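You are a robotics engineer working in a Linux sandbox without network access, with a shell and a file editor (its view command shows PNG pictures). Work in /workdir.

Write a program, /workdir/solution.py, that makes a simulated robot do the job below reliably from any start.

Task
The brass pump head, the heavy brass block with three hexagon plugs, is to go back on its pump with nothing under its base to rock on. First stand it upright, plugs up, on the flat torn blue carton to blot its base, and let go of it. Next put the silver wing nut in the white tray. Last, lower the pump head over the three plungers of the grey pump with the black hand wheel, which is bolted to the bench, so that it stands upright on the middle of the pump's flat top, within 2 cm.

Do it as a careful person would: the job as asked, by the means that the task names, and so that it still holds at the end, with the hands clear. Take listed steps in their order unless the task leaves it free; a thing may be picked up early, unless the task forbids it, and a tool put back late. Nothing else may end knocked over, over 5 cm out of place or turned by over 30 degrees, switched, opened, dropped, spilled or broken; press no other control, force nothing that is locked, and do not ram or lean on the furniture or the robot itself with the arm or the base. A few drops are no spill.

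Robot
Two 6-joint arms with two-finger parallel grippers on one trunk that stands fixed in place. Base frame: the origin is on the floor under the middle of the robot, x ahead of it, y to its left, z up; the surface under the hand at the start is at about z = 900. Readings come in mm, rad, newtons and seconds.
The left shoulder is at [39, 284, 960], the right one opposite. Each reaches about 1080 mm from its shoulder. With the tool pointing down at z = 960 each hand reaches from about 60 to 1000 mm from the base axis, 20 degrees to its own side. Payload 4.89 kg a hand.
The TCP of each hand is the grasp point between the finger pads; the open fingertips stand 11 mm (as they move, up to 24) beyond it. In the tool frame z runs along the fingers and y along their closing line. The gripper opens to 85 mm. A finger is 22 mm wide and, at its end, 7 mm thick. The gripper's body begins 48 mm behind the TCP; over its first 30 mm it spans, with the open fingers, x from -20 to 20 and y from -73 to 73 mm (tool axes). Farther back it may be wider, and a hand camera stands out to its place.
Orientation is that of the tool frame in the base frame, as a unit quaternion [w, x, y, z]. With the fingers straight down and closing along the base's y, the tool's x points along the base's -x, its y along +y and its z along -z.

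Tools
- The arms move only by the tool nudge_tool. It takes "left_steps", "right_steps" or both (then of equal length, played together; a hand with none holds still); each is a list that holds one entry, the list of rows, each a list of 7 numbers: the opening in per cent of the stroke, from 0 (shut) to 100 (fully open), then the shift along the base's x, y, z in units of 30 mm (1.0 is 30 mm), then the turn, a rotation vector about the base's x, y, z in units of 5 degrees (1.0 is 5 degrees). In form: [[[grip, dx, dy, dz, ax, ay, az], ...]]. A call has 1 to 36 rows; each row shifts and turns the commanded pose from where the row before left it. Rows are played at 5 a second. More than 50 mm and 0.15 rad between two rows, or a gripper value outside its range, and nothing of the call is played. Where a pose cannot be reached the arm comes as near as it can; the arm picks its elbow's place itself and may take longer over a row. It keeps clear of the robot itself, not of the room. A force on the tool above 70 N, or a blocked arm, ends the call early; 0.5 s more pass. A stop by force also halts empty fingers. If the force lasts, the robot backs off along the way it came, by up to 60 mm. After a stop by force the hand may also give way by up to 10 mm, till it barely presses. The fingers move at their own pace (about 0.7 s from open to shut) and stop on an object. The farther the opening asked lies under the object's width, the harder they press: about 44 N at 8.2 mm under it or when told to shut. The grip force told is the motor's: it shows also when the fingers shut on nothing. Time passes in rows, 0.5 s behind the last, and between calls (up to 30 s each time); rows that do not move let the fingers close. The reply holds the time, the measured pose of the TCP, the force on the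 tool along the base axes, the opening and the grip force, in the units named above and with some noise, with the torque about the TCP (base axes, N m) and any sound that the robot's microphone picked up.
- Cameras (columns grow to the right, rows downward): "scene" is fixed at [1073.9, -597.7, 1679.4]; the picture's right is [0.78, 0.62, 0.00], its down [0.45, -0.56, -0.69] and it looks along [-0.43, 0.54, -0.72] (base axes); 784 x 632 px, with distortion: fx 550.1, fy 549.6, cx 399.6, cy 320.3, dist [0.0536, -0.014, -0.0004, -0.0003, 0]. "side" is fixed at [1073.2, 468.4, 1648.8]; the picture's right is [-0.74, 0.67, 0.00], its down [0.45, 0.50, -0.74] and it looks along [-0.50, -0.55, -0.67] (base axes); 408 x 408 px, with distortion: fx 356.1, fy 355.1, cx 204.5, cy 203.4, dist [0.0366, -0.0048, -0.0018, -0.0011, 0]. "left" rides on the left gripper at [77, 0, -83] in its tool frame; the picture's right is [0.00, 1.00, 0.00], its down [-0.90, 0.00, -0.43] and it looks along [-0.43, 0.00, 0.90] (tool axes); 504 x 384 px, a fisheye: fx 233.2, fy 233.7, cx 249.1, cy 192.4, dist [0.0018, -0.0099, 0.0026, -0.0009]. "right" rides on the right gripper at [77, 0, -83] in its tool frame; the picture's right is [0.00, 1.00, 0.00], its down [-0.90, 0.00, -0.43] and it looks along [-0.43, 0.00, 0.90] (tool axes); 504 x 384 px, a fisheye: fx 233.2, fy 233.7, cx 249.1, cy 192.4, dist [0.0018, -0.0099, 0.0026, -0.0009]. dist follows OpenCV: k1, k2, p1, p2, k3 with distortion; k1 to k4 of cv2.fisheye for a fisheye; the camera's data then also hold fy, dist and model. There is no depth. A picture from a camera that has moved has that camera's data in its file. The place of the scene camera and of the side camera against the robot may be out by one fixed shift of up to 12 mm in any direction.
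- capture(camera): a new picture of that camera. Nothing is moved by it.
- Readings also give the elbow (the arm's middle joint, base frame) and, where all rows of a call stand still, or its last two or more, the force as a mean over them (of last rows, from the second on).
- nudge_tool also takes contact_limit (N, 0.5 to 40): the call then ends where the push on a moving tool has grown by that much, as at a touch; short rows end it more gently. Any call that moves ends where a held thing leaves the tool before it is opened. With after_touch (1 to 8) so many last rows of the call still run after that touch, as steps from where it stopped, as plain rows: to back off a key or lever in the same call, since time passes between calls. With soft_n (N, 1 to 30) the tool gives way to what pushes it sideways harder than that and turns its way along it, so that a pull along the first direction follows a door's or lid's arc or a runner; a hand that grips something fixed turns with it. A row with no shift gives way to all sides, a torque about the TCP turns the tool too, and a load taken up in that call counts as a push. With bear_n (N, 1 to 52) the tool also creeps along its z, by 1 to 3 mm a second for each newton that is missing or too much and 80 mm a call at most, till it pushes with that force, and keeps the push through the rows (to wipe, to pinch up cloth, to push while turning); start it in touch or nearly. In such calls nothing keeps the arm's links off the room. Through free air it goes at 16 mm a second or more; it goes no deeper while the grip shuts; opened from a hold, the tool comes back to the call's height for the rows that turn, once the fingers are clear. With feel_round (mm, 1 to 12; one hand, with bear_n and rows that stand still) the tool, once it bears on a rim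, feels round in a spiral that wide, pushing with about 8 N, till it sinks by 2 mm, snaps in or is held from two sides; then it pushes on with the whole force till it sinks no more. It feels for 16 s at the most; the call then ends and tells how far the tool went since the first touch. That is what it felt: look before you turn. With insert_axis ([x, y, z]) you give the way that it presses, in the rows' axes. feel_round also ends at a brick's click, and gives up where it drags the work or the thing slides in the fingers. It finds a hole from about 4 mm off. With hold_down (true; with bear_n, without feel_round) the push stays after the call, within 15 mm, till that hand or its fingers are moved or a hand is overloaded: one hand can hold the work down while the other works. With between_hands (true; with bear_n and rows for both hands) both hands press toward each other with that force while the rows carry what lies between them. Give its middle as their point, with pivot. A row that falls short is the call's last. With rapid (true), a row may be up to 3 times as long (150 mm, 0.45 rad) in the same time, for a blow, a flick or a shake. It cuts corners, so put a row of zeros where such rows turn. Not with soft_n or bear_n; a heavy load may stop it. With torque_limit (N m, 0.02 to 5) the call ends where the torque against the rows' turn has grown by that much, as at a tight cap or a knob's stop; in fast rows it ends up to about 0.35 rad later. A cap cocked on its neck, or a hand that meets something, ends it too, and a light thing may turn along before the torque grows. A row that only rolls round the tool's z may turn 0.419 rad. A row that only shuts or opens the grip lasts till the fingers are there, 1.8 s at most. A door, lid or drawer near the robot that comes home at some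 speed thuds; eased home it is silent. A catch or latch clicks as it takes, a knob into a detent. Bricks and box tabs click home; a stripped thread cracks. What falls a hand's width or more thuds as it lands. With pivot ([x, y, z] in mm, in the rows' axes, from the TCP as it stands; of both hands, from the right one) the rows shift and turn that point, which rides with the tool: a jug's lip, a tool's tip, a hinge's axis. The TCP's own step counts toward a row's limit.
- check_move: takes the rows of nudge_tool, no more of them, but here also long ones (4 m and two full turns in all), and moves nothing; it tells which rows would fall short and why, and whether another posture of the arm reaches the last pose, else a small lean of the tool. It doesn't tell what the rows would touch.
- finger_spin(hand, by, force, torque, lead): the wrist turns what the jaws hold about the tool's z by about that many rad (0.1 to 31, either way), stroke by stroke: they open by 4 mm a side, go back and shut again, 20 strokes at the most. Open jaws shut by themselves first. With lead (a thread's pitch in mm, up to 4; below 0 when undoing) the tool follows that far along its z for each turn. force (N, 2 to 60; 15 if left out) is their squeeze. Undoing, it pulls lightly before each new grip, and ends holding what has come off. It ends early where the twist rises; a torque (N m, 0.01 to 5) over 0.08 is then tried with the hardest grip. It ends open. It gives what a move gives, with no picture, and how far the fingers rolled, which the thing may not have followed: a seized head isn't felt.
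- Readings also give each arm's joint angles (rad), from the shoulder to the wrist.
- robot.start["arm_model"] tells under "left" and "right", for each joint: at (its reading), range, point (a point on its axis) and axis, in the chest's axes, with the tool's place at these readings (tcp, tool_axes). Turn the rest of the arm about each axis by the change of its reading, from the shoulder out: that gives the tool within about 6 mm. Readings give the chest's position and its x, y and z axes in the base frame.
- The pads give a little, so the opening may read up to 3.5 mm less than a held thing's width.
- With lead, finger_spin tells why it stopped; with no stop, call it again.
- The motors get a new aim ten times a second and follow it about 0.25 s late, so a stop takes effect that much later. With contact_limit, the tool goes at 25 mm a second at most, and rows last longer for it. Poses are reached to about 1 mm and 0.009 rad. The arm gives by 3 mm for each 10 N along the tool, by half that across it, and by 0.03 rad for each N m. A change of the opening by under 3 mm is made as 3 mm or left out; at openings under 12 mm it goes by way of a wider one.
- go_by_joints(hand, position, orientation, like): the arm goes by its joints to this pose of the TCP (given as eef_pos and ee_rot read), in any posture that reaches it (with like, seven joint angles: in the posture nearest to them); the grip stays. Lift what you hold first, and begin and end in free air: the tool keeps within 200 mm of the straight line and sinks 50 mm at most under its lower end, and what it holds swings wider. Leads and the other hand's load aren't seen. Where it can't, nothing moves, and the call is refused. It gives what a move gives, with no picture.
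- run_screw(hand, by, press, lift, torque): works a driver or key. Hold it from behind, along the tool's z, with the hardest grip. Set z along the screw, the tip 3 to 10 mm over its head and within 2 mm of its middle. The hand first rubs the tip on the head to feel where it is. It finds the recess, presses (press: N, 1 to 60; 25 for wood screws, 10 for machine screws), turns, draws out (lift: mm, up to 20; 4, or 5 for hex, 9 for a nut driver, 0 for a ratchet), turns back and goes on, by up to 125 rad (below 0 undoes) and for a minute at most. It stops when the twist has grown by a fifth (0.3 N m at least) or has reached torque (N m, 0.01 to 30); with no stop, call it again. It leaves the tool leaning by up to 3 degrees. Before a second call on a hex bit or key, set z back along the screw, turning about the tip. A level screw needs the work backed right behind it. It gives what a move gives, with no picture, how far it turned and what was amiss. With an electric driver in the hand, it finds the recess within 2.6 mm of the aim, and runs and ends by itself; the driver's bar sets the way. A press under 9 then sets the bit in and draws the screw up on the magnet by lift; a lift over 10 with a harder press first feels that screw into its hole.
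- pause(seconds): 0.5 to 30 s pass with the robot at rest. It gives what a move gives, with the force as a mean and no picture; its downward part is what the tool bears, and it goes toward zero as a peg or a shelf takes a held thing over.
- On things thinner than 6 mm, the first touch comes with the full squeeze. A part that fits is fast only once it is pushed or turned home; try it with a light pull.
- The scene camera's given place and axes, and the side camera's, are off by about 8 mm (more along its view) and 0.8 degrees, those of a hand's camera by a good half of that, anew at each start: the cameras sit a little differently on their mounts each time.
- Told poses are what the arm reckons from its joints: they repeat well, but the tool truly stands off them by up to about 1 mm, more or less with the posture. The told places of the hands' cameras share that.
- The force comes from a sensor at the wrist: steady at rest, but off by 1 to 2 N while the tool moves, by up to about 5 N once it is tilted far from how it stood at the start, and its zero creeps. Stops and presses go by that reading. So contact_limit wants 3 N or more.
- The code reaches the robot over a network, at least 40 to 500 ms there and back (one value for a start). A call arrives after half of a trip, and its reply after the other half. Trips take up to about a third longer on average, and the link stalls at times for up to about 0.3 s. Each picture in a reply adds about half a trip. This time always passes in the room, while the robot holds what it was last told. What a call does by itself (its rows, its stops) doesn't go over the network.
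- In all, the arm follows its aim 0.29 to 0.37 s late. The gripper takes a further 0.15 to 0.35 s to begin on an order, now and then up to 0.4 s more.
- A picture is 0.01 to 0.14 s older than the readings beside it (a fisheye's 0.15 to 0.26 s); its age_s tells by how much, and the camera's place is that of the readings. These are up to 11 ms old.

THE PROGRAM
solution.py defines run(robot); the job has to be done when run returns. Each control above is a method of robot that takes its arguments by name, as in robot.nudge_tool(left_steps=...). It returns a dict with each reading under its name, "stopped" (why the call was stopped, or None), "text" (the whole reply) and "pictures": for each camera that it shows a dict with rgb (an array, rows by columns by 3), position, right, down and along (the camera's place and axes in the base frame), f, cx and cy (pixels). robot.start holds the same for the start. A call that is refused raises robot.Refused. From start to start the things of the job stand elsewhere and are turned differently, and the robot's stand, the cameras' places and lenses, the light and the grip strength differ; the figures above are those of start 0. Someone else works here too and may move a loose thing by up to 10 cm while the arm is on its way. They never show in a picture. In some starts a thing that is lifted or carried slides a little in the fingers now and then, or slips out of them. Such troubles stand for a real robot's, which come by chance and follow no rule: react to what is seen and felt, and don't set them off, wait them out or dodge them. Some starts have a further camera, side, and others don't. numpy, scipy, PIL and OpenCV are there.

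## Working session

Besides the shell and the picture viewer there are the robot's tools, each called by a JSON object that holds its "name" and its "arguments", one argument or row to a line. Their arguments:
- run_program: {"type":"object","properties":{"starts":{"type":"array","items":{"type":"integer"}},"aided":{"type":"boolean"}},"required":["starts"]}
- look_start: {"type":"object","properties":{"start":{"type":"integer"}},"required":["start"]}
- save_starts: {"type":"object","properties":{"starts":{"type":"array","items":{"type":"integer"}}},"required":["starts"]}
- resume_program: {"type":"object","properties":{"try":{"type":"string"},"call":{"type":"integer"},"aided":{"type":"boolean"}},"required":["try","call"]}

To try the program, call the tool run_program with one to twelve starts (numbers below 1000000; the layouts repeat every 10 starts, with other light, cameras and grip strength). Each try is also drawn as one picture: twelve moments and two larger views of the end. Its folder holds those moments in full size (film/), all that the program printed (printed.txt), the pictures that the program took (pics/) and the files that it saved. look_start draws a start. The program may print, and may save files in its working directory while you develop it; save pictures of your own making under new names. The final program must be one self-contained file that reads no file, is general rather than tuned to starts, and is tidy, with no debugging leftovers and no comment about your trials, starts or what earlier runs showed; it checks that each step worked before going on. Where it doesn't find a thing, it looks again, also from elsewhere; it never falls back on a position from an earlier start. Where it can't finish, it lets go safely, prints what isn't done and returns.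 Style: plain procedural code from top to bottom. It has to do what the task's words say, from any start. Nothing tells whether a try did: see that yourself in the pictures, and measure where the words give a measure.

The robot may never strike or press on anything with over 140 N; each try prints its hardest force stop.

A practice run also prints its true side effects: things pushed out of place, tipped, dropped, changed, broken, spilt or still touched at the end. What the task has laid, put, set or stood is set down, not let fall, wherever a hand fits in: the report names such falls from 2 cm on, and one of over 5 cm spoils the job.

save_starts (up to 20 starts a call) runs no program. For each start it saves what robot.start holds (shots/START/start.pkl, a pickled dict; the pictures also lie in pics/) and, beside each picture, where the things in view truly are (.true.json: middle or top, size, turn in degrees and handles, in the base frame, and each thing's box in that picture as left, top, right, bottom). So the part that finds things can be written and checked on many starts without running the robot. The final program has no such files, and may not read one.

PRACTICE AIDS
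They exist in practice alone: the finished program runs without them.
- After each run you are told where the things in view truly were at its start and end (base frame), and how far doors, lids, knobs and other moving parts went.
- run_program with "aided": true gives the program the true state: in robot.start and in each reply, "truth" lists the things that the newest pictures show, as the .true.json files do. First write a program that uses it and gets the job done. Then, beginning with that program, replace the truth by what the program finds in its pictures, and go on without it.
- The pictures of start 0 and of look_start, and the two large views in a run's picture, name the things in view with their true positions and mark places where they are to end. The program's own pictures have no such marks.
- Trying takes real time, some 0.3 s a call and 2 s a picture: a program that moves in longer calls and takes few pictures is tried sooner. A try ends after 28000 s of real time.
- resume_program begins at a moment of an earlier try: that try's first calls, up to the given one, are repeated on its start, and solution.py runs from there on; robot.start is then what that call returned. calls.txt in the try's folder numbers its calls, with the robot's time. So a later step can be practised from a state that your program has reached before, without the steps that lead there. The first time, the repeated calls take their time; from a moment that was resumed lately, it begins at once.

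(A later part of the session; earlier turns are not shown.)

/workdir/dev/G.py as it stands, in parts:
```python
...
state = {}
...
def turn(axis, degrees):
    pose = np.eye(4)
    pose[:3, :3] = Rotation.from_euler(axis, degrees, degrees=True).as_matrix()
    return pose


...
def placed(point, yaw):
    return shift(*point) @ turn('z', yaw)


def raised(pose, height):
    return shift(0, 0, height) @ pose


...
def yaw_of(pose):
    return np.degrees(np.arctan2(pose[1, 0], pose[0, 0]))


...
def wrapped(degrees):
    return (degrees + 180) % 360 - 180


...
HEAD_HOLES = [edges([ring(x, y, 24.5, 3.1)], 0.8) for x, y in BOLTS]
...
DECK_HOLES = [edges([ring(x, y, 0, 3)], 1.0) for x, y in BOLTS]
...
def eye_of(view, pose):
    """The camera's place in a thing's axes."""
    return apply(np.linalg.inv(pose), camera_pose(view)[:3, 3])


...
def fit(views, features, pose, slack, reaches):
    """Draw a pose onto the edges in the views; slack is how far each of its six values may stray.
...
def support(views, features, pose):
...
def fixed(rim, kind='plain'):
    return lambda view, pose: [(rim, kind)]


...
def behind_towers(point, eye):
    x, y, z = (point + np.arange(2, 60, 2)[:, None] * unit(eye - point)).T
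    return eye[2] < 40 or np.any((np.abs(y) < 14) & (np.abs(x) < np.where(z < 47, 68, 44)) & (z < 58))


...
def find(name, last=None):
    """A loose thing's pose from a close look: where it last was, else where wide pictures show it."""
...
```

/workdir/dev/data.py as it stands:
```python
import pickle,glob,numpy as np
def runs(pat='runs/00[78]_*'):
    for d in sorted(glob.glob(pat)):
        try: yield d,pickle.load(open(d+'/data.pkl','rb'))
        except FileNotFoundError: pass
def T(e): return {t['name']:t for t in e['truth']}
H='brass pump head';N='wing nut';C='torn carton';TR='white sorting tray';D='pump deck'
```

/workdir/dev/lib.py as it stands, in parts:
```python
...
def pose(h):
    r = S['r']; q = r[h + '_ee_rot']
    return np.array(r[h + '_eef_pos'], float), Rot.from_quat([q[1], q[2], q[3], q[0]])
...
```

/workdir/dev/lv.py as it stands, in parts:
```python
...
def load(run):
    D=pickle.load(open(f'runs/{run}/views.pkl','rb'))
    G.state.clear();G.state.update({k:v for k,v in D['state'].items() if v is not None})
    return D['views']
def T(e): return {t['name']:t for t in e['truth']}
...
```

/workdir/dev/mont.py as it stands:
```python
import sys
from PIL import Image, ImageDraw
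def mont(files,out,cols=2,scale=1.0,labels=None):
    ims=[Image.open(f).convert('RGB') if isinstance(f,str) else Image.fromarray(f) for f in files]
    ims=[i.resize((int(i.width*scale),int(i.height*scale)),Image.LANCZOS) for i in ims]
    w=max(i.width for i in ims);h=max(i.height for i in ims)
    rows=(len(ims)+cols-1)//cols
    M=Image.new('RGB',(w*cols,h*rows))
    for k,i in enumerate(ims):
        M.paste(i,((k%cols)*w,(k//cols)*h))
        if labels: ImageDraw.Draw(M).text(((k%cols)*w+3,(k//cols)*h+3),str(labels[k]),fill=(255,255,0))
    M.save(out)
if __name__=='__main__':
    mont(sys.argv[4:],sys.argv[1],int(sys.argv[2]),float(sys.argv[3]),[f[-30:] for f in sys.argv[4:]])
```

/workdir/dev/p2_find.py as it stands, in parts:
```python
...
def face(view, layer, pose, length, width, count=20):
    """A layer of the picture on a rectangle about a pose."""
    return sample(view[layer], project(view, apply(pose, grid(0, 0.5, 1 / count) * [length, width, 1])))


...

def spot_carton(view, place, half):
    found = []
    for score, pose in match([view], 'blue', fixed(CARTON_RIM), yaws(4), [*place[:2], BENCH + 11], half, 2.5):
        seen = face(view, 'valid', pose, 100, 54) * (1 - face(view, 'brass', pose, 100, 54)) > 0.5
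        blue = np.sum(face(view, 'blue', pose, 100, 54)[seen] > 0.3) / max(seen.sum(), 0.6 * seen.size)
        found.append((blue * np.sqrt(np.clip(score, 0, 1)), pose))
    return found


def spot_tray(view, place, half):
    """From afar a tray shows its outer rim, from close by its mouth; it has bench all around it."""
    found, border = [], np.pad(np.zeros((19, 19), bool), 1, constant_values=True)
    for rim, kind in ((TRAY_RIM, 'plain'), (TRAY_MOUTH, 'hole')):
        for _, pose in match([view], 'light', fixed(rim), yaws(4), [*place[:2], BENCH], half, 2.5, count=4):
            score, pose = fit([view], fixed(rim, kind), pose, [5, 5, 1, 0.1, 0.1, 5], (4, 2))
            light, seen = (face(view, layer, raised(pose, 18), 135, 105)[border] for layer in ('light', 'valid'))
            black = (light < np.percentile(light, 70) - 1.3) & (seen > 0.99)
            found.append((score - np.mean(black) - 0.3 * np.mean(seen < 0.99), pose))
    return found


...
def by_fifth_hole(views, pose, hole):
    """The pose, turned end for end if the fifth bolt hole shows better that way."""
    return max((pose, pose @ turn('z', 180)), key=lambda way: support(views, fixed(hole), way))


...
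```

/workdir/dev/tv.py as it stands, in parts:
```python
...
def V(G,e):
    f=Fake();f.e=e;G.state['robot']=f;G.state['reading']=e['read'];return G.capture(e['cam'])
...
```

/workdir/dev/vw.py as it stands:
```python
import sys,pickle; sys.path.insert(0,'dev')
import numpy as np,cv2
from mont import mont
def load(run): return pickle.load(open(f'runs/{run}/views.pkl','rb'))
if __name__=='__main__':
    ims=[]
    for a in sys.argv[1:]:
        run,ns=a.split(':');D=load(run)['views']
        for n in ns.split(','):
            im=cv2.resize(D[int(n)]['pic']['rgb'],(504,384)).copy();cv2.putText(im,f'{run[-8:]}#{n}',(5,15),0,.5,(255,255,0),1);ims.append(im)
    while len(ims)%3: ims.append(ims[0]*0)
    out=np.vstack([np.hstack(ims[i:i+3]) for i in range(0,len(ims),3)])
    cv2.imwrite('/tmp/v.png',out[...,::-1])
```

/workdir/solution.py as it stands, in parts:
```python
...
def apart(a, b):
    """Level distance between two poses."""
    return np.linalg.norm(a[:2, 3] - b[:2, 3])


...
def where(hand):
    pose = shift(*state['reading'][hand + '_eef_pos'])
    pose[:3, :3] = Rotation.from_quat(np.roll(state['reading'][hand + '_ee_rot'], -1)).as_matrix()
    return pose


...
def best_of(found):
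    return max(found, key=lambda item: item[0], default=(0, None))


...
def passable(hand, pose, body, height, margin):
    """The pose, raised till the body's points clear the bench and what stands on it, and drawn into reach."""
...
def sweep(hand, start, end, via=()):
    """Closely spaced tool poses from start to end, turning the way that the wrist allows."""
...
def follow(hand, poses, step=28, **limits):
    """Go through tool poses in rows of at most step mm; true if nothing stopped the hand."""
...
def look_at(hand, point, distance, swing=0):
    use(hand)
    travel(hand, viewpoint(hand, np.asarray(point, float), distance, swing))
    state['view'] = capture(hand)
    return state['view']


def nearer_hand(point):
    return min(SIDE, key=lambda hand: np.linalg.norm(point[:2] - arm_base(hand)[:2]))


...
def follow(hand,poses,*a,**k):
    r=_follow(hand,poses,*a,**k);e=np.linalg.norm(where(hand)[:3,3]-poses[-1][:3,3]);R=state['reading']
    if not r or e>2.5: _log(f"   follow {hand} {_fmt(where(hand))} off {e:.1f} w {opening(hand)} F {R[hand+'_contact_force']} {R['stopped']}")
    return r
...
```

```bash
cd /workdir && cat dev/p4_job.py; cat dev/tail.py; cat dev/lv.py; cat dev/mk.sh
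```

```text
# ---------------------------------------------------------------- handling the head
# state['head'] is its pose while it stands; state['held'] is its pose in the tool's axes while it is held.

def strain(hand, grip, head):
    """How awkward it is to take or leave the head at a pose with a grip (the tool in the head's axes)."""
    pose = head @ grip
    if reachable(hand, pose) and reachable(hand, raised(pose, 55)) and not touches(apply(pose, hand_points(62)), 6):
        return abs(twist(hand, pose)) / 10
    return np.inf


def plan_head(head, targets):
    """The easiest (cost, hand, grip, target) for moving the head to one of the (cost, pose) targets."""
    plans = [(np.inf, None, None, None)]
    for hand, heading, lean in itertools.product(SIDE, (0, 180), range(0, 50, 5)):
        grip = tool([0, 0, 53], heading, lean)
        taking = strain(hand, grip, head) + abs(lean - 10)
        if taking < np.inf:
            plans += [(taking + cost + strain(hand, grip, target), hand, grip, target) for cost, target in targets]
    return min(plans, key=lambda plan: plan[0])


def deck_targets():
    return [(0, state['pump']), (60, state['pump'] @ turn('z', 180))]


def carton_targets():
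    """Ways to stand the head along the carton, each with the cost of taking it on to the pump."""
    targets = [(askew, state['carton'] @ turn('z', askew + end)) for askew in (0, -15, 15) for end in (0, 180)]
    return [(abs(askew) + min(plan_head(pose, deck_targets())[0], 200), pose) for askew, pose in targets]


def held_head(hand):
    return where(hand) @ state['held']


def steer_head(hand, poses, step, **limits):
    """Take the held head through poses and measure how it lies in the fingers; true if it is still held."""
    follow(hand, [pose @ np.linalg.inv(state['held']) for pose in poses], step, **limits)
    stopped, head = state['reading']['stopped'], held_head(hand)
    if stopped and not limits and 'left the tool' not in stopped:
        raise RuntimeError('the pump head met something on its way')
    if settled_opening(hand) < 12:
        print('The pump head slipped out of the fingers.')
        over_pump = touches(apply(raised(head, -head[2, 3]), HEAD_BASE), 40)
        state['head'] = placed([*head[:2, 3], BENCH + over_pump * (DECK_HEIGHT + 25)], yaw_of(head))
        del state['held']
        return False
    state['view'] = capture(hand)
    score, head = track_head(state['view'], head)
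    if score > 0.55:
        state['held'] = np.linalg.inv(where(hand)) @ head
    return True


def hangs_loosely(hand):
    """Whether the head has slid so far that the fingers have little more than its plug."""
    return opening(hand) < 22 or apply(np.linalg.inv(state['held']), [0, 0, 24])[2] > 42


def footprint(head, margin):
    """The squares of the clutter map under the head's base."""
    return cells_of(apply(head, grid(0, 0.5, 0.02) * [131 + 2 * margin, 57 + 2 * margin, 0]))


def hover_over_head(hand, grip):
    """Look at the standing head from just above the grip; true if it is there."""
    score, head = track_head(capture(hand), state['head'])
    if score > 0.62:
        state['head'] = head
    return score > 0.62


def pick_head(hand, grip):
    """Take the head by its middle tower and lift it; true if it is held."""
    use(hand)
    travel(hand, raised(state['head'] @ grip, 55), 62)
    if not hover_over_head(hand, grip):
        return False
    grasp = state['head'] @ grip
    if follow(hand, [raised(grasp, 50)]) and follow(hand, [grasp], 5, contact_limit=12):
        set_fingers(hand, 0)
        score, head = track_head(capture(hand), state['head'])
        if score > 0.55 and 20 < opening(hand) < 30:
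            state['held'] = np.linalg.inv(where(hand)) @ head
            state['taken from'], vacated = state.pop('head'), footprint(head, 24)
            state['clutter'][vacated] *= state['clutter'][vacated] > 1
            return steer_head(hand, [head @ shift(0, 0, 32)], 8)
        set_fingers(hand, 62)
    follow(hand, [raised(grasp, 55)], 12)
    return False


def carry_head(hand, target):
    """Carry the head to just above a target in short legs; false if it has to be taken anew."""
    for _ in range(20):
        head, held = held_head(hand), state['held']
        if hangs_loosely(hand) and not state['clutter'][footprint(head, 2)].any():
            print('The pump head has slid in the fingers and is set down for a new grip.')
            if lower_head(hand, placed([*head[:2, 3], BENCH], yaw_of(head))):
                release_head(hand)
            return False
        path = route(hand, target @ np.linalg.inv(held), apply(held, HEAD_BASE), 42, 20)
        last = len(path) < 12
        if not steer_head(hand, [pose @ held for pose in (path if last else path[:8])], 25):
            return False
        if last and np.linalg.norm(where(hand)[:3, 3] - path[-1][:3, 3]) < 15:
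            return True
    raise RuntimeError('the pump head could not be brought to its place')


def lower_head(hand, target):
    """Line the head up over the target and lower it till it bears; true if it is still held."""
    follow(hand, [raised(target, held_head(hand)[2, 3] - target[2, 3]) @ np.linalg.inv(state['held'])], 8)
    return steer_head(hand, [raised(target, -16)], 2, contact_limit=10)


def release_head(hand):
    """Open, rise, and look; true if the head stands where it was left."""
    state['head'] = held_head(hand)
    del state['held']
    set_fingers(hand, 62)
    follow(hand, [raised(where(hand), 55)], 12)
    state['view'] = capture(hand)
    score, head = track_head(state['view'], state['head'])
    if score > 0.6:
        state['head'] = head
    return score > 0.6


def put_head(hand, target):
    return carry_head(hand, target) and lower_head(hand, target) and release_head(hand)


def take_head(targets):
    """Find the head and plan its move: (hand, grip, target)."""
    last = state.get('head')
    state['head'] = find('pump head', last)
    if last is None:
        state['head'] = by_fifth_hole([state['view']], state['head'], HEAD_HOLES[4])
    elif abs(wrapped(yaw_of(state['head']) - yaw_of(last))) > 90:
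        state['head'] = state['head'] @ turn('z', 180)
    cost, *plan = plan_head(state['head'], targets)
    if cost == np.inf:
        raise RuntimeError('no grip on the pump head is in reach of both places')
    return plan


# ---------------------------------------------------------------- the three steps

def glimpse_carton(hand, target):
    """Hold the head beside the carton to see where that lies now; true if it was seen."""
    sides = [target @ shift(0, side, 0) for side in (-85, 85)]
    for stop in sorted(sides, key=lambda pose: apart(pose, held_head(hand)) + pose[0, 3]):
        if not carry_head(hand, stop):
            return False
        score, carton = best_of(spot_carton(state['view'], target[:3, 3], 130))
        if score > 0.5:
            state['carton'] = carton
            return True
    return False


def stands_on_carton():
    """Whether the head is upright at the carton's height, with the blue hidden under it."""
    head = state['head']
    showing = np.mean(face(state['view'], 'blue', head, 182, 108) > 0.3) * 182 * 108
    return 7 < head[2, 3] - BENCH < 24 and tilt_of(head) < 10 and showing < 1500


def blot_head():
    state['carton'] = find('carton')
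    for _ in range(8):
        hand, grip, target = take_head(carton_targets())
        if not pick_head(hand, grip):
            continue
        seen = glimpse_carton(hand, target)
        if 'held' not in state:
            continue
        grip = np.linalg.inv(state['held'])
        cost, target = min(((cost + strain(hand, grip, pose) + abs(wrapped(yaw_of(pose) - yaw_of(target))), pose)
                            for cost, pose in carton_targets()), key=lambda item: item[0])
        if not seen or cost == np.inf:
            put_head(hand, state['taken from'])
            state['carton'] = find('carton', state['carton'])
        elif put_head(hand, target) and stands_on_carton():
            return
    raise RuntimeError('the pump head would not stay on the carton')


def crowding(views, place, width):
    """How much detail the close looks show where the open fingertips would come down about a place."""
    pads = [place @ shift(0, side * (width / 2 + 3), 0) for side in (-1, 1)]
    return max(min(np.abs(fine_detail(face(view, 'light', pad, 44, 24, 40), 1.5))[8:-8, 8:-8].mean()
                   for view in views) for pad in pads)


def plan_nut(nut, views, missed):
    """The easiest grasp of the nut that is unlike the missed ones: (hand, grasp, width, lean)."""
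    floor = max(level_at(nut[:3, 3]), apply(nut, np.concatenate(NUT))[:, 2].min() - 2)
    plans = []
    for hand, heading, lean in itertools.product(SIDE, range(0, 360, 45), range(0, 45, 10)):
        cost, width, middle = NUT_GRASPS[heading % 180]
        tips = [*apply(nut, [0, 0, middle])[:2], floor + 2.5 + 11 * np.sin(np.radians(lean))]
        grasp = tool(tips, yaw_of(nut) + heading, lean) @ shift(0, 0, -23.5)
        points = apply(grasp, np.r_[hand_points(width), hand_points(width - 16)])
        if reachable(hand, grasp) and reachable(hand, raised(grasp, 50)) and not touches(points, 3, state['head']):
            over_tray = tray_pose(hand, lean)
            cost += 2 * lean + abs(twist(hand, grasp)) / 10 + 100 * (not reachable(hand, over_tray))
            cost += 60 * sum(apart(grasp, other) < 15 and abs(grasp[:3, 1] @ other[:3, 1]) > 0.9 for other in missed)
            cost += 400 * (floor < BENCH + 20) * crowding(views, placed(tips, yaw_of(nut) + heading), width)
            plans.append((-cost - abs(180 - tilt_of(over_tray) - lean), (hand, grasp, width, lean)))
    if not plans:
        raise RuntimeError('the wing nut lies where the fingers cannot take it')
    return best_of(plans)[1]


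def tray_pose(hand, lean, beyond=0):
    """The tool with its fingertips 40 mm over the tray, leaning no more than it has to."""
    heading = azimuth(hand, state['tray'][:3, 3])
    tips = apply(placed([*state['tray'][:2, 3], BENCH + 40], heading), [beyond, 0, 0])
    poses = [tool(tips, heading, angle) @ shift(0, 0, -23.5) for angle in range(lean, 55, 5)]
    return next((pose for pose in poses if reachable(hand, raised(pose, 15))), poses[-1])


def holds_nut(hand):
    return settled_opening(hand) > 1.5


def pick_nut(hand, grasp, width):
    """Take the nut and lift it; true if it is held."""
    use(hand)
    travel(hand, raised(grasp, 45), width)
    follow(hand, [raised(grasp, 32)], 15)
    if not follow(hand, [grasp], 3, contact_limit=5):
        follow(hand, [raised(where(hand), 1.5)])
    if where(hand)[2, 3] < grasp[2, 3] + 9:
        set_fingers(hand, 0)
    if opening(hand) > width - 6:
        set_fingers(hand, width)
    follow(hand, [raised(grasp, 30)], 8)
    return state['grip'][hand] == 0 and holds_nut(hand)


def carry_nut(hand, lean, load):
    """Bring the held nut over the tray, looking where that lies now; true if it got there."""
    def bring(goal, height):
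        follow(hand, route(hand, goal, load, height, 10), 25)
        return holds_nut(hand)

    for height, beyond in ((34, 55), (34, 55), (90, 30), (34, 55), (150, 0), (34, 55)):
        aimed = state['tray']
        if not bring(tray_pose(hand, lean, beyond), height):
            return False
        score, tray = best_of(spot_tray(capture(hand), aimed[:3, 3], 130))
        if score > 0.55:
            state['tray'] = tray
            if apart(tray, aimed) < 25:
                return bring(tray_pose(hand, lean), 34)
    return False


def lay_nut(hand):
    """Lower the nut till it touches, open a little and rise."""
    tips = apply(where(hand), [0, 0, 23.5])
    follow(hand, [raised(where(hand), level_at(tips) - 8 - tips[2])], 2, contact_limit=5)
    set_fingers(hand, opening(hand) + 9)
    follow(hand, [raised(where(hand), 45)], 12)


def nut_in_tray():
    state['tray'] = find('tray', state['tray'])
    middle = state['tray'][:3, 3]
    return contents(state['view'], state['tray'], 0.8) > 0.08 or any(
        contents(look_at(nearer_hand(middle), middle, 190, swing), state['tray'], 0.8) > 0.055 for swing in (-55, 55))


def put_nut_away():
    state['tray'] = find('empty tray')
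    last, missed = state['pump'], []
    for _ in range(8):
        last, views = find_nut(last)
        hand, grasp, width, lean = plan_nut(last, views, missed)
        held = np.linalg.inv(grasp) @ last
        if not pick_nut(hand, grasp, width):
            print('The wing nut is not in the fingers.')
            missed.append(grasp)
            continue
        carry_nut(hand, lean, apply(held, np.concatenate(NUT)))
        last = where(hand) @ held
        if holds_nut(hand):
            lay_nut(hand)
        else:
            print('The wing nut slipped out of the fingers.')
        if nut_in_tray():
            return
    raise RuntimeError('the wing nut would not stay in the fingers')


def sight_deck(hand, grip, target):
    """The target as this hand sees it in the posture in which it will bring the head."""
    use(hand)
    travel(hand, raised(target @ grip, 55))
    score, deck = fit([capture(hand)], pump_features, target, [3, 3, 2, 0.1, 0.1, 1], (5, 3, 2))
    return placed(deck[:3, 3], yaw_of(deck)) if score > 0.45 and apart(deck, target) < 5 else target


def seated(head, deck, lean):
    return apart(head, deck) < 4.5 and head[2, 3] - deck[2, 3] < 3 and tilt_of(head) < lean


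def lower_onto_plungers(hand, deck):
    """Lower the head till it sits flat on the deck, trying again a little aside if it catches."""
    for x, y in ((0, 0), (0, 0), (2, 0), (-2, 0), (0, 2), (0, -2)):
        if not lower_head(hand, deck @ shift(x, y, 0)):
            return False
        head = held_head(hand)
        if seated(head, deck, 3):
            return True
        print(f'The pump head caught {head[2, 3] - deck[2, 3]:.0f} mm above the deck.')
        if not steer_head(hand, [raised(head, 10)], 5):
            return False
    return False


def seat_head():
    for _ in range(8):
        hand, grip, target = take_head(deck_targets())
        off_pump = apart(state['head'], target) > 110
        deck = sight_deck(hand, grip, target) if off_pump else target
        if pick_head(hand, grip) and carry_head(hand, deck) and lower_onto_plungers(hand, deck):
            if release_head(hand) and seated(state['head'], deck, 2.5):
                return
        elif 'held' in state and steer_head(hand, [raised(held_head(hand), 30)], 8):
            put_head(hand, state['taken from' if off_pump else 'carton'])
    raise RuntimeError('the pump head would not seat on the pump')


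def let_go():
    """Set down whatever a hand still holds, open it and rise."""
    for hand in SIDE:
        if state['grip'][hand] == 0 and opening(hand) > 2:
            follow(hand, [raised(where(hand), -160)], 5, contact_limit=8)
            set_fingers(hand, opening(hand) + 25)
            follow(hand, [raised(where(hand), 60)], 12)


def run(robot):
    state.clear()
    state.update({'robot': robot, 'reading': robot.start, 'mount': {}, 'bench colour': {},
                  'grip': dict.fromkeys(SIDE, 100)})
    steps = [('blotting the pump head on the carton', blot_head),
             ('putting the wing nut in the tray', put_nut_away),
             ('seating the pump head on the pump', seat_head)]
    try:
        state['first survey'] = survey(0)
        state['pump'] = find_pump()
        state['clutter'] = clutter_map(state['first survey'][:2])
        while steps:
            steps[0][1]()
            print('Done:', steps.pop(0)[0])
    except (RuntimeError, robot.Refused) as trouble:
        print(f'Stopped, as {trouble}. Not done:', '; '.join(name for name, _ in steps))
        let_go()
    for hand in SIDE:
        park(hand)


# ================= development log (not part of the final program) =================
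import time as _time, pickle as _pickle, traceback as _tb
_LOG=[];_VIEWS=[]
np.set_printoptions(precision=1,suppress=True,linewidth=200)
def _fmt(x):
    if isinstance(x,np.ndarray) and x.shape==(4,4): return f'<{x[0,3]:.1f} {x[1,3]:.1f} {x[2,3]:.1f} y{yaw_of(x):.1f} t{tilt_of(x):.1f}>'
    if isinstance(x,np.ndarray): return str(x) if x.size<8 else f'arr{x.shape}'
    if isinstance(x,dict): return 'view#%s'%x.get('n')
    if isinstance(x,(list,tuple)): return '('+', '.join(_fmt(y) for y in x[:5])+')'
    if isinstance(x,(float,np.floating)): return f'{x:.2f}'
    return str(x)
def _log(s): _LOG.append(f"{state['reading']['time']:6.1f} {s}")
def _wrap(name,args=True):
    f=globals()[name]
    def g(*a,**k):
        t=_time.process_time();r=f(*a,**k)
        q=sorted(r,key=lambda i:-i[0])[:3] if name.startswith('spot_') else r
        _log(f"{name}{_fmt(a) if args else ''} -> {_fmt(q)} [{_time.process_time()-t:.1f}]");return r
    globals()[name]=g
for _n in 'spot_pump spot_carton spot_tray spot_head spot_nut track_head sight_pump find pick_head carry_head lower_head release_head take_head plan_nut pick_nut carry_nut nut_in_tray spot_empty_tray sight_deck seated stands_on_carton detour find_nut'.split(): _wrap(_n)
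for _n in 'calibrate newcomers'.split(): _wrap(_n,False)
_con=contents
def contents(v,t,s):
    r=_con(v,t,s)
    if s<1: _log(f'contents {r:.3f}')
    return r
SPOTTERS={k:(globals()[f.__name__],s) for k,(f,s) in SPOTTERS.items()}
_cap=capture;_call=call;_follow=follow;_LAST={}
def capture(name):
    v=_cap(name);v['n']=len(_VIEWS);r=state['robot'].last
    _VIEWS.append(dict(cam=name,tag='',pic=r['pictures'][name],truth=r.get('truth',[]),read={k:x for k,x in state['reading'].items() if k not in('pictures','truth','text','arm_model')},mount=dict(state['mount'])))
    for t in r.get('truth',[]):
        if t['name'] in('brass pump head','wing nut','torn carton','white sorting tray') and _LAST.get(t['name'])!=t:
            _LAST[t['name']]=t;_log(f"   TRUE {t['name']} {t['centre']} y{t['yaw']} t{t['tilt']}")
    return v
def follow(hand,poses,*a,**k):
    r=_follow(hand,poses,*a,**k);e=np.linalg.norm(where(hand)[:3,3]-poses[-1][:3,3]);R=state['reading']
    if not r or e>2.5: _log(f"   follow {hand} {_fmt(where(hand))} off {e:.1f} w {opening(hand)} F {R[hand+'_contact_force']} {R['stopped']}")
    return r
class _Proxy:
    def __init__(s,r): s.r=r
    def __getattr__(s,k): return getattr(s.r,k)
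    def capture(s,**k): s.last=s.r.capture(**k);return s.last
_run=run
def run(robot):
    try: globals()["_run"](_Proxy(robot))
    except Exception: print(_tb.format_exc())
    finally:
        _log('mount '+str(state['mount'])+' cpu %.0f'%_time.process_time())
        open('log.txt','w').write('\n'.join(_LOG)+'\n')
        _pickle.dump(dict(views=_VIEWS,state={k:state.get(k) for k in('pump','tray','carton','clutter','mount','bench colour')}),open('views.pkl','wb'))
"""load views of live runs"""
import sys,pickle,glob,time; sys.path.insert(0,'dev')
import numpy as np,cv2
import G
from tv import V,draw,joined
from mont import mont
np.set_printoptions(precision=2, suppress=True, linewidth=200)
def load(run):
    D=pickle.load(open(f'runs/{run}/views.pkl','rb'))
    G.state.clear();G.state.update({k:v for k,v in D['state'].items() if v is not None})
    return D['views']
def T(e): return {t['name']:t for t in e['truth']}
H='brass pump head';N='wing nut';C='torn carton';TR='white sorting tray'
def f(x): return f'<{x[0,3]:.1f} {x[1,3]:.1f} {x[2,3]:.1f} y{G.yaw_of(x):.1f} t{G.tilt_of(x):.1f}>'
cd /workdir; cat dev/p[1-9]_*.py > dev/G.py
case "$1" in dev) cat dev/G.py dev/tail.py $2 > solution.py;; final) cp dev/G.py solution.py;; esac
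```

```bash
cd /workdir && ls runs | tail -30; cat dev/tv.py; cat dev/u17.py; cat runs/019_*157*/log.txt | cut -c1-220
```

```text
015_start122
015_start123
015_start124
015_start125
016_start120
016_start125
016_start126
016_start127
016_start128
016_start129
017_start130
017_start131
017_start132
017_start133
017_start134
017_start135
018_start125
018_start129
018_start137
018_start141
019_start150
019_start151
019_start152
019_start153
019_start154
019_start155
019_start156
019_start157
019_start158
019_start159
"""test helpers: build views from the recorded data"""
import sys,time; sys.path.insert(0,'dev')
from data import *
from mont import mont
np.set_printoptions(precision=2, suppress=True, linewidth=200)
def reset(G,L):
    G.state.clear();G.state.update({'mount':{n:np.zeros(6) for n in('left','right','scene','side')},'bench colour':{}})
    for e in L[1:3]: V(G,e)
class Fake:
    def capture(s,camera): return dict(s.e['read'],pictures={camera:s.e['pic']})
def V(G,e):
    f=Fake();f.e=e;G.state['robot']=f;G.state['reading']=e['read'];return G.capture(e['cam'])
def joined(f): return lambda v,p:np.concatenate([r for r,_ in f(v,p)])
def draw(G,view,rim,pose,size=200,zoom=3,marks=None):
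    import cv2
    im=cv2.resize(view['rgb'],None,fx=zoom,fy=zoom,interpolation=cv2.INTER_CUBIC)
    px,n=G.edge_pixels(view,rim,pose)
    for a in px: cv2.circle(im,tuple(np.int32((a+.5)*zoom)),1,(0,80,255),-1)
    if marks is not None:
        for a in marks[:,3:5]: cv2.circle(im,tuple(np.int32((a+.5)*zoom)),1,(255,0,0),-1)
    im=np.pad(im,((size,size),(size,size),(0,0)))
    c=np.int32(((px.min(0)+px.max(0))/2*zoom).clip(0,np.array(view['rgb'].shape[1::-1])*zoom))+size
    return im[c[1]-size:c[1]+size,c[0]-size:c[0]+size]
from lv import *
rows=[]
for d in sorted(glob.glob('runs/01[24569]_*')):
    L=load(d[5:]);tr={}
    for e in L[:10]: tr.update(T(e))
    c=np.array(tr[C]['centre']);k=4 if L[3]['cam']=='side' else 3
    for n,e in enumerate(L[:k+6]):
        v=V(G,e)
        for s,p in G.spot_carton(v,G.AREA,G.AREA_HALF):
            if s<.25: continue
            seen=G.face(v,'valid',p,100,54)>.5
            px=G.project(v,G.apply(p,G.grid(0,.5,.05)*[100,54,1]));log=np.log(G.sample(v['tones'],px)+12);col=log-log.mean(2,keepdims=True)-G.state['bench colour'][v['name']]
            ring=np.pad(np.zeros((17,17),bool),2,constant_values=True)
            out=G.face(v,'blue',p,170,120)[ring]
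            rows.append([int(d[-3:].strip('t_star')),n if n<k else n-k+4,np.linalg.norm(p[:2,3]-c[:2]),s,seen.mean(),*np.median(col[seen],0),np.mean(out>.3),p[0,3],p[1,3]])
pickle.dump(np.array(rows),open('/tmp/car.pkl','wb'))
   6.9    TRUE brass pump head [450.0, 200.0, 924.0] y-90.0 t0
   6.9    TRUE torn carton [859.0, 37.0, 907.0] y11.0 t0
   6.9    TRUE wing nut [686.0, 163.0, 992.0] y-3.0 t0
   6.9    TRUE white sorting tray [361.0, -50.0, 909.0] y-73.0 t0
   6.9 spot_pump(view#0, [650.   0. 900.], 480) -> ((0.90, <692.0 207.0 982.0 y90.0 t0.0>), (0.41, <824.0 225.0 982.0 y90.0 t0.0>), (0.40, <752.0 207.0 982.0 y90.0 t0.0>)) [1.2]
   6.9 spot_pump(view#1, [650.   0. 900.], 480) -> ((0.61, <686.0 219.0 982.0 y90.0 t0.0>), (0.44, <683.0 120.0 982.0 y90.0 t0.0>), (0.42, <683.0 150.0 982.0 y90.0 t0.0>)) [0.9]
   6.9 spot_pump(view#2, [650.   0. 900.], 480) -> ((0.78, <680.0 216.0 982.0 y90.0 t0.0>), (0.47, <680.0 156.0 982.0 y90.0 t0.0>), (0.43, <1031.0 225.0 982.0 y90.0 t0.0>)) [0.9]
   6.9 spot_pump(view#3, [650.   0. 900.], 480) -> ((0.40, <959.0 -471.0 982.0 y132.0 t0.0>), (0.37, <977.0 -402.0 982.0 y132.0 t0.0>), (0.36, <995.0 -423.0 982.0 y132.0 t0.0>)) [0.8]
  20.7 sight_pump(view#4, <692.0 207.0 982.0 y90.0 t0.0>) -> (0.84, <691.1 207.7 982.2 y90.0 t0.2>) [0.4]
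  25.6 sight_pump(view#5, <691.1 207.7 982.0 y90.0 t0.0>) -> (0.83, <689.1 209.5 981.9 y90.0 t0.2>) [0.4]
  32.7 sight_pump(view#6, <689.1 209.5 982.0 y90.0 t0.0>) -> (0.88, <693.0 210.2 981.8 y89.9 t0.1>) [0.3]
  48.2 sight_pump(view#7, <693.0 210.2 982.0 y89.9 t0.0>) -> (0.82, <687.2 211.2 981.0 y90.4 t0.9>) [0.4]
  51.3 sight_pump(view#8, <687.2 211.2 982.0 y90.4 t0.0>) -> (0.79, <687.4 212.8 980.9 y90.4 t0.7>) [0.5]
  55.2 sight_pump(view#9, <687.4 212.8 982.0 y90.4 t0.0>) -> (0.83, <687.5 209.8 981.1 y90.3 t0.8>) [0.4]
  55.2 calibrate -> <690.8 210.1 982.0 y90.2 t0.0> [0.3]
  55.2 spot_carton(view#0, [650.   0. 900.], 480) -> ((0.54, <852.5 -475.0 911.0 y4.0 t0.0>), (0.50, <875.0 -472.5 911.0 y0.0 t0.0>), (0.47, <1000.0 -480.0 911.0 y124.0 t0.0>)) [1.5]
  55.2 spot_carton(view#1, [650.   0. 900.], 480) -> ((0.12, <1010.0 -445.0 911.0 y152.0 t0.0>), (0.11, <857.5 27.5 911.0 y104.0 t0.0>), (0.11, <875.0 55.0 911.0 y12.0 t0.0>)) [1.6]
  55.2 spot_carton(view#2, [650.   0. 900.], 480) -> ((0.61, <840.0 35.0 911.0 y100.0 t0.0>), (0.38, <845.0 7.5 911.0 y100.0 t0.0>), (0.28, <865.0 62.5 911.0 y12.0 t0.0>)) [1.7]
  55.2 spot_carton(view#3, [650.   0. 900.], 480) -> ((0.61, <842.5 -460.0 911.0 y4.0 t0.0>), (0.60, <862.5 -457.5 911.0 y4.0 t0.0>), (0.57, <885.0 -455.0 911.0 y0.0 t0.0>)) [1.6]
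  71.1    follow right <841.3 -412.1 1043.1 y178.9 t171.5> off 64.2 w 73.9 F [1.7, 5.8, 1.4] stopped in row 31 (right hand): the force on the tool passed its limit at 108 N (the readings are from after the stop); the com
  77.2    follow right <378.8 -557.9 1198.7 y-179.9 t179.2> off 2.7 w 85.1 F [-0.3, 0.2, -0.4] None
  77.2 mount {'left': array([ 1.7, -0.9, -0.2,  0. ,  0.1, -0.2]), 'right': array([-1.9,  0.4,  0.2, -0.6, -0.5, -0.1])} cpu 15
```

```bash
cd /workdir && python dev/vw.py 019_start157:0,1,2,3
```

```text
(no output)
```

View /tmp/v.png

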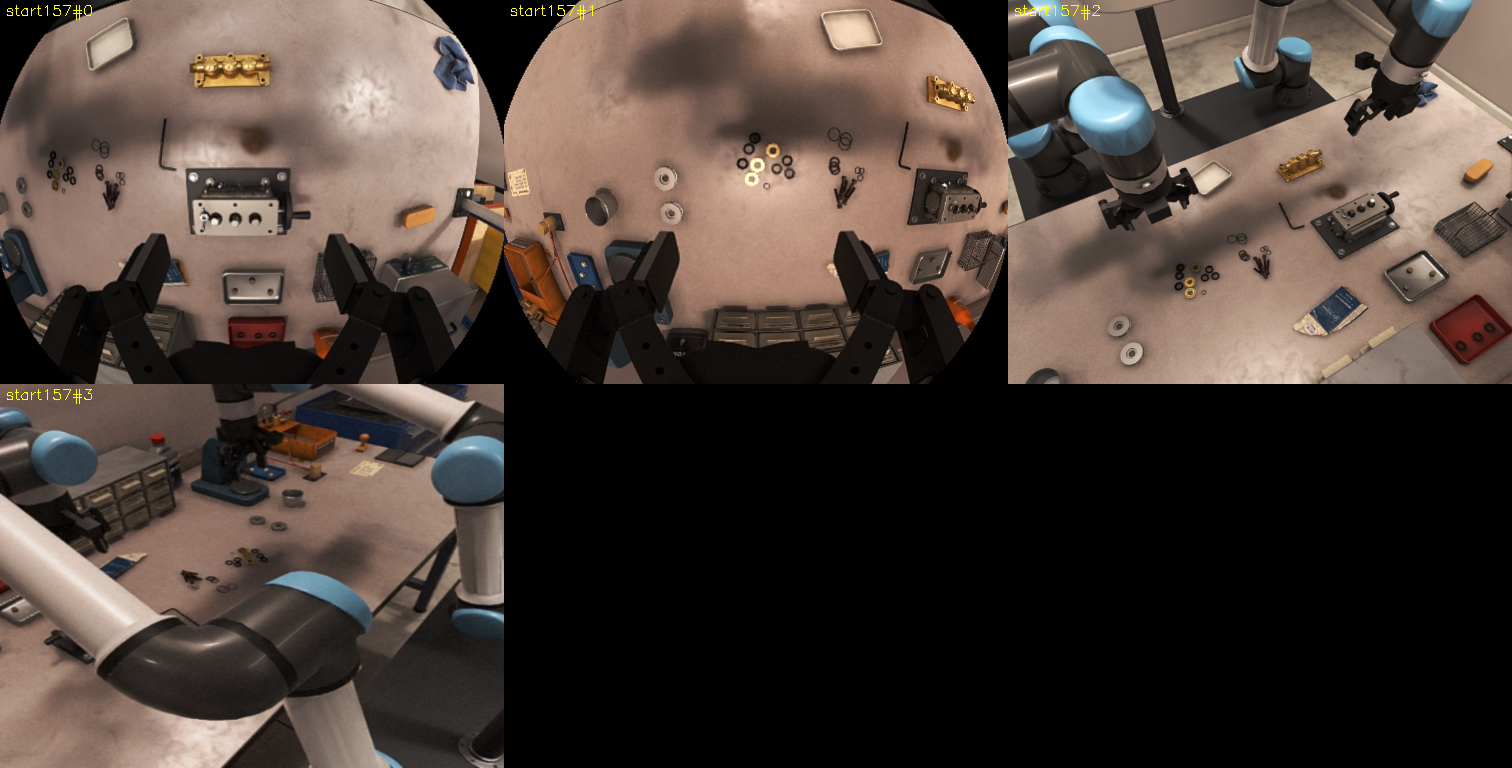

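```bash
cd /workdir && cat > dev/u18.py <<'EOF'
from lv import *
import re
ims=[]
for d in sorted(glob.glob('runs/01[24569]_*')):
    lines=open(d+'/log.txt').read().split('\n')
    k=[i for i,l in enumerate(lines) if ' find(pump head' in l]
    if not k: continue
    l=lines[k[0]-1]
    m=re.search(r'spot_head\(view#(\d+).*?\(\(([\d.]+), <(\S+) (\S+) (\S+) y(\S+) ',l)
    if not m: continue
    L=load(d[5:]);e=L[int(m[1])];v=V(G,e);t=T(e)[H]
    p=G.placed([float(m[i]) for i in(3,4,5)],float(m[6]))
    if abs(G.wrapped(G.yaw_of(p)-t['yaw']))>90: p=p@G.turn('z',180)
    r=[]
    for w in (p,p@G.turn('z',180)):
        s,w=G.fit([v],G.head_features,w,[5,5,5,5,5,5],(4,2))
        r.append((round(s,2),round(G.support([v],G.fixed(G.HEAD_HOLES[4]),w),2),round(G.support([v],G.fixed(G.HEAD_HOLES[4],'hole'),w),2),bool(G.behind_towers(G.HEAD_HOLES[4][:,:3].mean(0),G.eye_of(v,w)))))
    print(d[5:],t['yaw'],round(G.yaw_of(G.state['pump'])),r)
EOF
python dev/u18.py
```

```text
012_start1 -90.0 90 [(np.float64(0.79), np.float64(0.42), np.float64(0.08), True), (np.float64(0.78), np.float64(0.68), np.float64(0.68), False)]
012_start2 -90.0 90 [(np.float64(0.84), np.float64(0.38), np.float64(0.04), True), (np.float64(0.85), np.float64(0.83), np.float64(0.83), False)]
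012_start3 -90.0 90 [(np.float64(0.81), np.float64(0.45), np.float64(0.04), True), (np.float64(0.81), np.float64(0.83), np.float64(0.83), False)]
012_start6 -90.0 90 [(np.float64(0.82), np.float64(0.49), np.float64(0.04), True), (np.float64(0.84), np.float64(0.91), np.float64(0.91), False)]
012_start7 -90.0 90 [(np.float64(0.83), np.float64(0.64), np.float64(0.27), True), (np.float64(0.81), np.float64(0.72), np.float64(0.68), False)]
014_start100 -90.0 90 [(np.float64(0.85), np.float64(0.64), np.float64(0.19), True), (np.float64(0.87), np.float64(0.91), np.float64(0.91), False)]
014_start101 -90.0 90 [(np.float64(0.85), np.float64(0.57), np.float64(0.11), True), (np.float64(0.86), np.float64(0.87), np.float64(0.87), False)]
014_start102 -90.0 90 [(np.float64(0.83), np.float64(0.53), np.float64(0.04), True), (np.float64(0.83), np.float64(0.64), np.float64(0.61), False)]
014_start103 -90.0 90 [(np.float64(0.84), np.float64(0.42), np.float64(0.08), True), (np.float64(0.84), np.float64(0.68), np.float64(0.68), False)]
014_start104 -90.0 90 [(np.float64(0.83), np.float64(0.45), np.float64(0.11), True), (np.float64(0.84), np.float64(0.91), np.float64(0.91), False)]
014_start105 -90.0 90 [(np.float64(0.85), np.float64(0.38), np.float64(0.04), True), (np.float64(0.87), np.float64(0.76), np.float64(0.72), False)]
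014_start106 -90.0 90 [(np.float64(0.83), np.float64(0.49), np.float64(0.08), True), (np.float64(0.85), np.float64(0.91), np.float64(0.91), False)]
014_start107 -90.0 90 [(np.float64(0.85), np.float64(0.53), np.float64(0.19), True), (np.float64(0.85), np.float64(0.83), np.float64(0.72), False)]
014_start108 -90.0 90 [(np.float64(0.85), np.float64(0.34), np.float64(0.08), True), (np.float64(0.85), np.float64(0.8), np.float64(0.8), False)]
014_start109 -90.0 90 [(np.float64(0.82), np.float64(0.3), np.float64(0.04), True), (np.float64(0.8), np.float64(0.57), np.float64(0.57), False)]
015_start120 -90.0 90 [(np.float64(0.84), np.float64(0.49), np.float64(0.04), True), (np.float64(0.86), np.float64(0.91), np.float64(0.91), False)]
015_start121 -90.0 90 [(np.float64(0.78), np.float64(0.3), np.float64(0.15), True), (np.float64(0.81), np.float64(0.83), np.float64(0.83), False)]
015_start122 -90.0 90 [(np.float64(0.81), np.float64(0.49), np.float64(0.0), True), (np.float64(0.82), np.float64(0.8), np.float64(0.8), False)]
015_start123 -90.0 90 [(np.float64(0.84), np.float64(0.45), np.float64(0.0), True), (np.float64(0.83), np.float64(0.72), np.float64(0.64), False)]
015_start124 -90.0 90 [(np.float64(0.83), np.float64(0.34), np.float64(0.0), True), (np.float64(0.84), np.float64(0.87), np.float64(0.87), False)]
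015_start125 -90.0 90 [(np.float64(0.79), np.float64(0.27), np.float64(0.11), True), (np.float64(0.82), np.float64(0.91), np.float64(0.91), False)]
016_start120 -90.0 90 [(np.float64(0.83), np.float64(0.42), np.float64(0.08), True), (np.float64(0.84), np.float64(0.91), np.float64(0.91), False)]
016_start125 -90.0 90 [(np.float64(0.8), np.float64(0.15), np.float64(0.0), True), (np.float64(0.81), np.float64(0.91), np.float64(0.91), False)]
016_start126 -90.0 90 [(np.float64(0.83), np.float64(0.49), np.float64(0.04), True), (np.float64(0.85), np.float64(0.87), np.float64(0.87), False)]
016_start127 -90.0 90 [(np.float64(0.72), np.float64(0.53), np.float64(0.15), True), (np.float64(0.71), np.float64(0.76), np.float64(0.42), False)]
016_start128 -90.0 90 [(np.float64(0.84), np.float64(0.49), np.float64(0.27), True), (np.float64(0.85), np.float64(0.72), np.float64(0.72), False)]
016_start129 -90.0 90 [(np.float64(0.82), np.float64(0.38), np.float64(0.0), True), (np.float64(0.83), np.float64(0.8), np.float64(0.72), False)]
019_start150 -90.0 90 [(np.float64(0.85), np.float64(0.53), np.float64(0.11), True), (np.float64(0.83), np.float64(0.49), np.float64(0.49), False)]
019_start151 -90.0 90 [(np.float64(0.83), np.float64(0.42), np.float64(0.11), True), (np.float64(0.81), np.float64(0.8), np.float64(0.8), False)]
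019_start152 -90.0 90 [(np.float64(0.83), np.float64(0.49), np.float64(0.04), True), (np.float64(0.86), np.float64(0.91), np.float64(0.91), False)]
019_start153 -90.0 90 [(np.float64(0.77), np.float64(0.57), np.float64(0.23), True), (np.float64(0.78), np.float64(0.68), np.float64(0.68), False)]
019_start154 -90.0 90 [(np.float64(0.84), np.float64(0.61), np.float64(0.11), True), (np.float64(0.86), np.float64(0.91), np.float64(0.91), False)]
019_start155 -90.0 90 [(np.float64(0.84), np.float64(0.34), np.float64(0.08), True), (np.float64(0.87), np.float64(0.91), np.float64(0.91), False)]
019_start156 -90.0 90 [(np.float64(0.82), np.float64(0.45), np.float64(0.0), True), (np.float64(0.85), np.float64(0.91), np.float64(0.91), False)]
019_start158 -90.0 90 [(np.float64(0.84), np.float64(0.57), np.float64(0.15), True), (np.float64(0.86), np.float64(0.87), np.float64(0.87), False)]
019_start159 -90.0 90 [(np.float64(0.85), np.float64(0.53), np.float64(0.23), True), (np.float64(0.83), np.float64(0.87), np.float64(0.87), False)]
```

```bash
cd /workdir && python - <<'EOF'
import re
def sub(f,a,b):
    s=open(f).read();assert s.count(a)==1,(f,a,s.count(a));open(f,'w').write(s.replace(a,b))
f='dev/p2_find.py'
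sub(f,"support(views, fixed(hole), way))","support(views, fixed(hole, 'hole'), way))")
sub(f,'''def spot_carton(view, place, half):
    found = []
''','''def fringe(view, layer, pose, length, width):
    """A layer of the picture along the border of a rectangle about a pose."""
    return face(view, layer, pose, length, width)[np.pad(np.zeros((19, 19), bool), 1, constant_values=True)]


def spot_carton(view, place, half):
    """A blue rectangle of the carton's size with no more blue around it."""
    found = []
''')
sub(f,'''        found.append((blue * np.sqrt(np.clip(score, 0, 1)), pose))
''','''        beyond = np.mean(fringe(view, 'blue', pose, 162, 114) > 0.3)
        found.append((blue * np.sqrt(np.clip(score, 0, 1)) * (1 - 2.5 * beyond), pose))
''')
sub(f,'''    found, border = [], np.pad(np.zeros((19, 19), bool), 1, constant_values=True)
''','''    found = []
''')
sub(f,"(face(view, layer, raised(pose, 18), 135, 105)[border] for layer","(fringe(view, layer, raised(pose, 18), 135, 105) for layer")
EOF
sh dev/mk.sh
cat > dev/u19.py <<'EOF'
from lv import *
for d in sorted(glob.glob('runs/019_*'))+sorted(glob.glob('runs/016_*')):
    L=load(d[5:]);tr={}
    for e in L[:10]: tr.update(T(e))
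    c=np.array(tr[C]['centre']);k=4 if L[3]['cam']=='side' else 3
    out=[]
    for n,e in enumerate(L[:k]):
        v=V(G,e);r=G.spot_carton(v,G.AREA,G.AREA_HALF)
        out.append('%.2f/%.2f'%(max([s for s,p in r if np.linalg.norm(p[:2,3]-c[:2])<45],default=0),max([s for s,p in r if np.linalg.norm(p[:2,3]-c[:2])>=45],default=0)))
    vs=[V(G,e) for e in L[k:k+6]];p=G.state['pump']
    print(d[5:],out,[round(G.support(vs,G.fixed(G.DECK_HOLES[4],'hole'),w),2) for w in(p,p@G.turn('z',180))],flush=True)
EOF
python dev/u19.py
```

```text
019_start150 ['0.48/0.00', '0.53/0.21', '0.63/0.00', '0.55/0.00'] [np.float64(0.82), np.float64(0.05)]
019_start151 ['0.57/0.23', '0.63/0.00', '0.90/-0.17', '0.65/0.00'] [np.float64(0.89), np.float64(0.04)]
019_start152 ['0.56/0.12', '0.60/0.00', '0.83/0.22', '0.67/0.00'] [np.float64(0.89), np.float64(0.1)]
019_start153 ['0.62/0.27', '0.70/0.00', '0.94/0.00', '0.78/0.31'] [np.float64(0.87), np.float64(0.14)]
019_start154 ['0.58/0.00', '0.57/0.00', '0.81/0.00', '0.73/0.27'] [np.float64(0.85), np.float64(0.06)]
019_start155 ['0.53/0.00', '0.72/0.00', '0.69/0.00', '0.59/0.00'] [np.float64(0.91), np.float64(0.06)]
019_start156 ['0.00/0.16', '0.39/0.00', '0.74/0.00', '0.59/0.00'] [np.float64(0.89), np.float64(0.03)]
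019_start157 ['0.00/0.10', '0.00/0.05', '0.61/0.00', '0.00/0.19'] [np.float64(0.91), np.float64(0.03)]
019_start158 ['0.67/0.00', '0.64/0.00', '0.62/0.00', '0.71/0.09'] [np.float64(0.89), np.float64(0.06)]
019_start159 ['0.50/0.00', '0.57/0.00', '0.66/0.25', '0.91/0.25'] [np.float64(0.89), np.float64(0.02)]
016_start120 ['0.48/0.00', '0.52/0.19', '0.79/0.00', '0.63/0.39'] [np.float64(0.75), np.float64(0.02)]
016_start125 ['0.70/0.00', '0.68/0.00', '0.80/0.00', '0.61/0.00'] [np.float64(0.91), np.float64(0.02)]
016_start126 ['0.00/0.17', '0.30/0.27', '0.67/0.13', '0.70/0.20'] [np.float64(0.91), np.float64(0.08)]
016_start127 ['0.00/0.21', '0.00/0.20', '0.70/-0.12', '0.66/0.00'] [np.float64(0.87), np.float64(0.06)]
016_start128 ['0.34/0.14', '0.62/0.22', '0.86/0.22', '0.72/0.25'] [np.float64(0.88), np.float64(0.06)]
016_start129 ['0.52/0.22', '0.67/0.00', '0.69/0.25', '0.73/0.31'] [np.float64(0.88), np.float64(0.0)]
```

```bash
cd /workdir && cat > dev/ed.py <<'EOF'
def sub(f,a,b):
    f='dev/'+{1:'p1_geo',2:'p2_find',3:'p3_move',4:'p4_job'}[f]+'.py'
    s=open(f).read();assert s.count(a)==1,(f,a,s.count(a));open(f,'w').write(s.replace(a,b))
EOF
python - <<'EOF'
import sys;sys.path.insert(0,'dev')
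from ed import sub
sub(3,'''    """Places at which several wide pictures show a thing, best first; surveys anew when they run out."""
''','''    """Places at which wide pictures show a thing and a look from high up agrees; surveys anew when they run out."""
''')
sub(3,'''        for scores, pose in sorted(ranked, key=lambda item: -np.sum(np.square(item[0]))):
            fresh = all(apart(pose, other) > 60 for other in tried)
            if fresh and len(tried) < 2 and (np.count_nonzero(scores) > 1 or max(scores) > 0.7):
                tried.append(pose)
                yield pose
''','''        for scores, pose in sorted(ranked, key=lambda item: -np.sum(np.square(item[0]))):
            if len(tried) < 2 and sum(scores) > 0.5 and all(apart(pose, other) > 60 for other in tried):
                tried.append(pose)
                place = pose[:3, 3]
                score, pose = best_of(spotter(look_at(nearer_hand(place), place, 350), place, 130))
                if score > 0.45:
                    yield pose
''')
sub(3,'''    path = [passable(hand, pose, body, 75, 20) for pose in sweep(hand, where(hand), goal)]
    if not follow(hand, path, 40):
        raise RuntimeError(f"the {hand} hand was stopped on its way: {state['reading']['stopped']}")
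''','''    for height in (75, 260):
        if follow(hand, [passable(hand, pose, body, height, 20) for pose in sweep(hand, where(hand), goal)], 40):
            return
    raise RuntimeError(f"the {hand} hand was stopped on its way: {state['reading']['stopped']}")
''')
EOF
sh dev/mk.sh dev; python -c "import ast;ast.parse(open('solution.py').read())"
```

```text
(no output)
```

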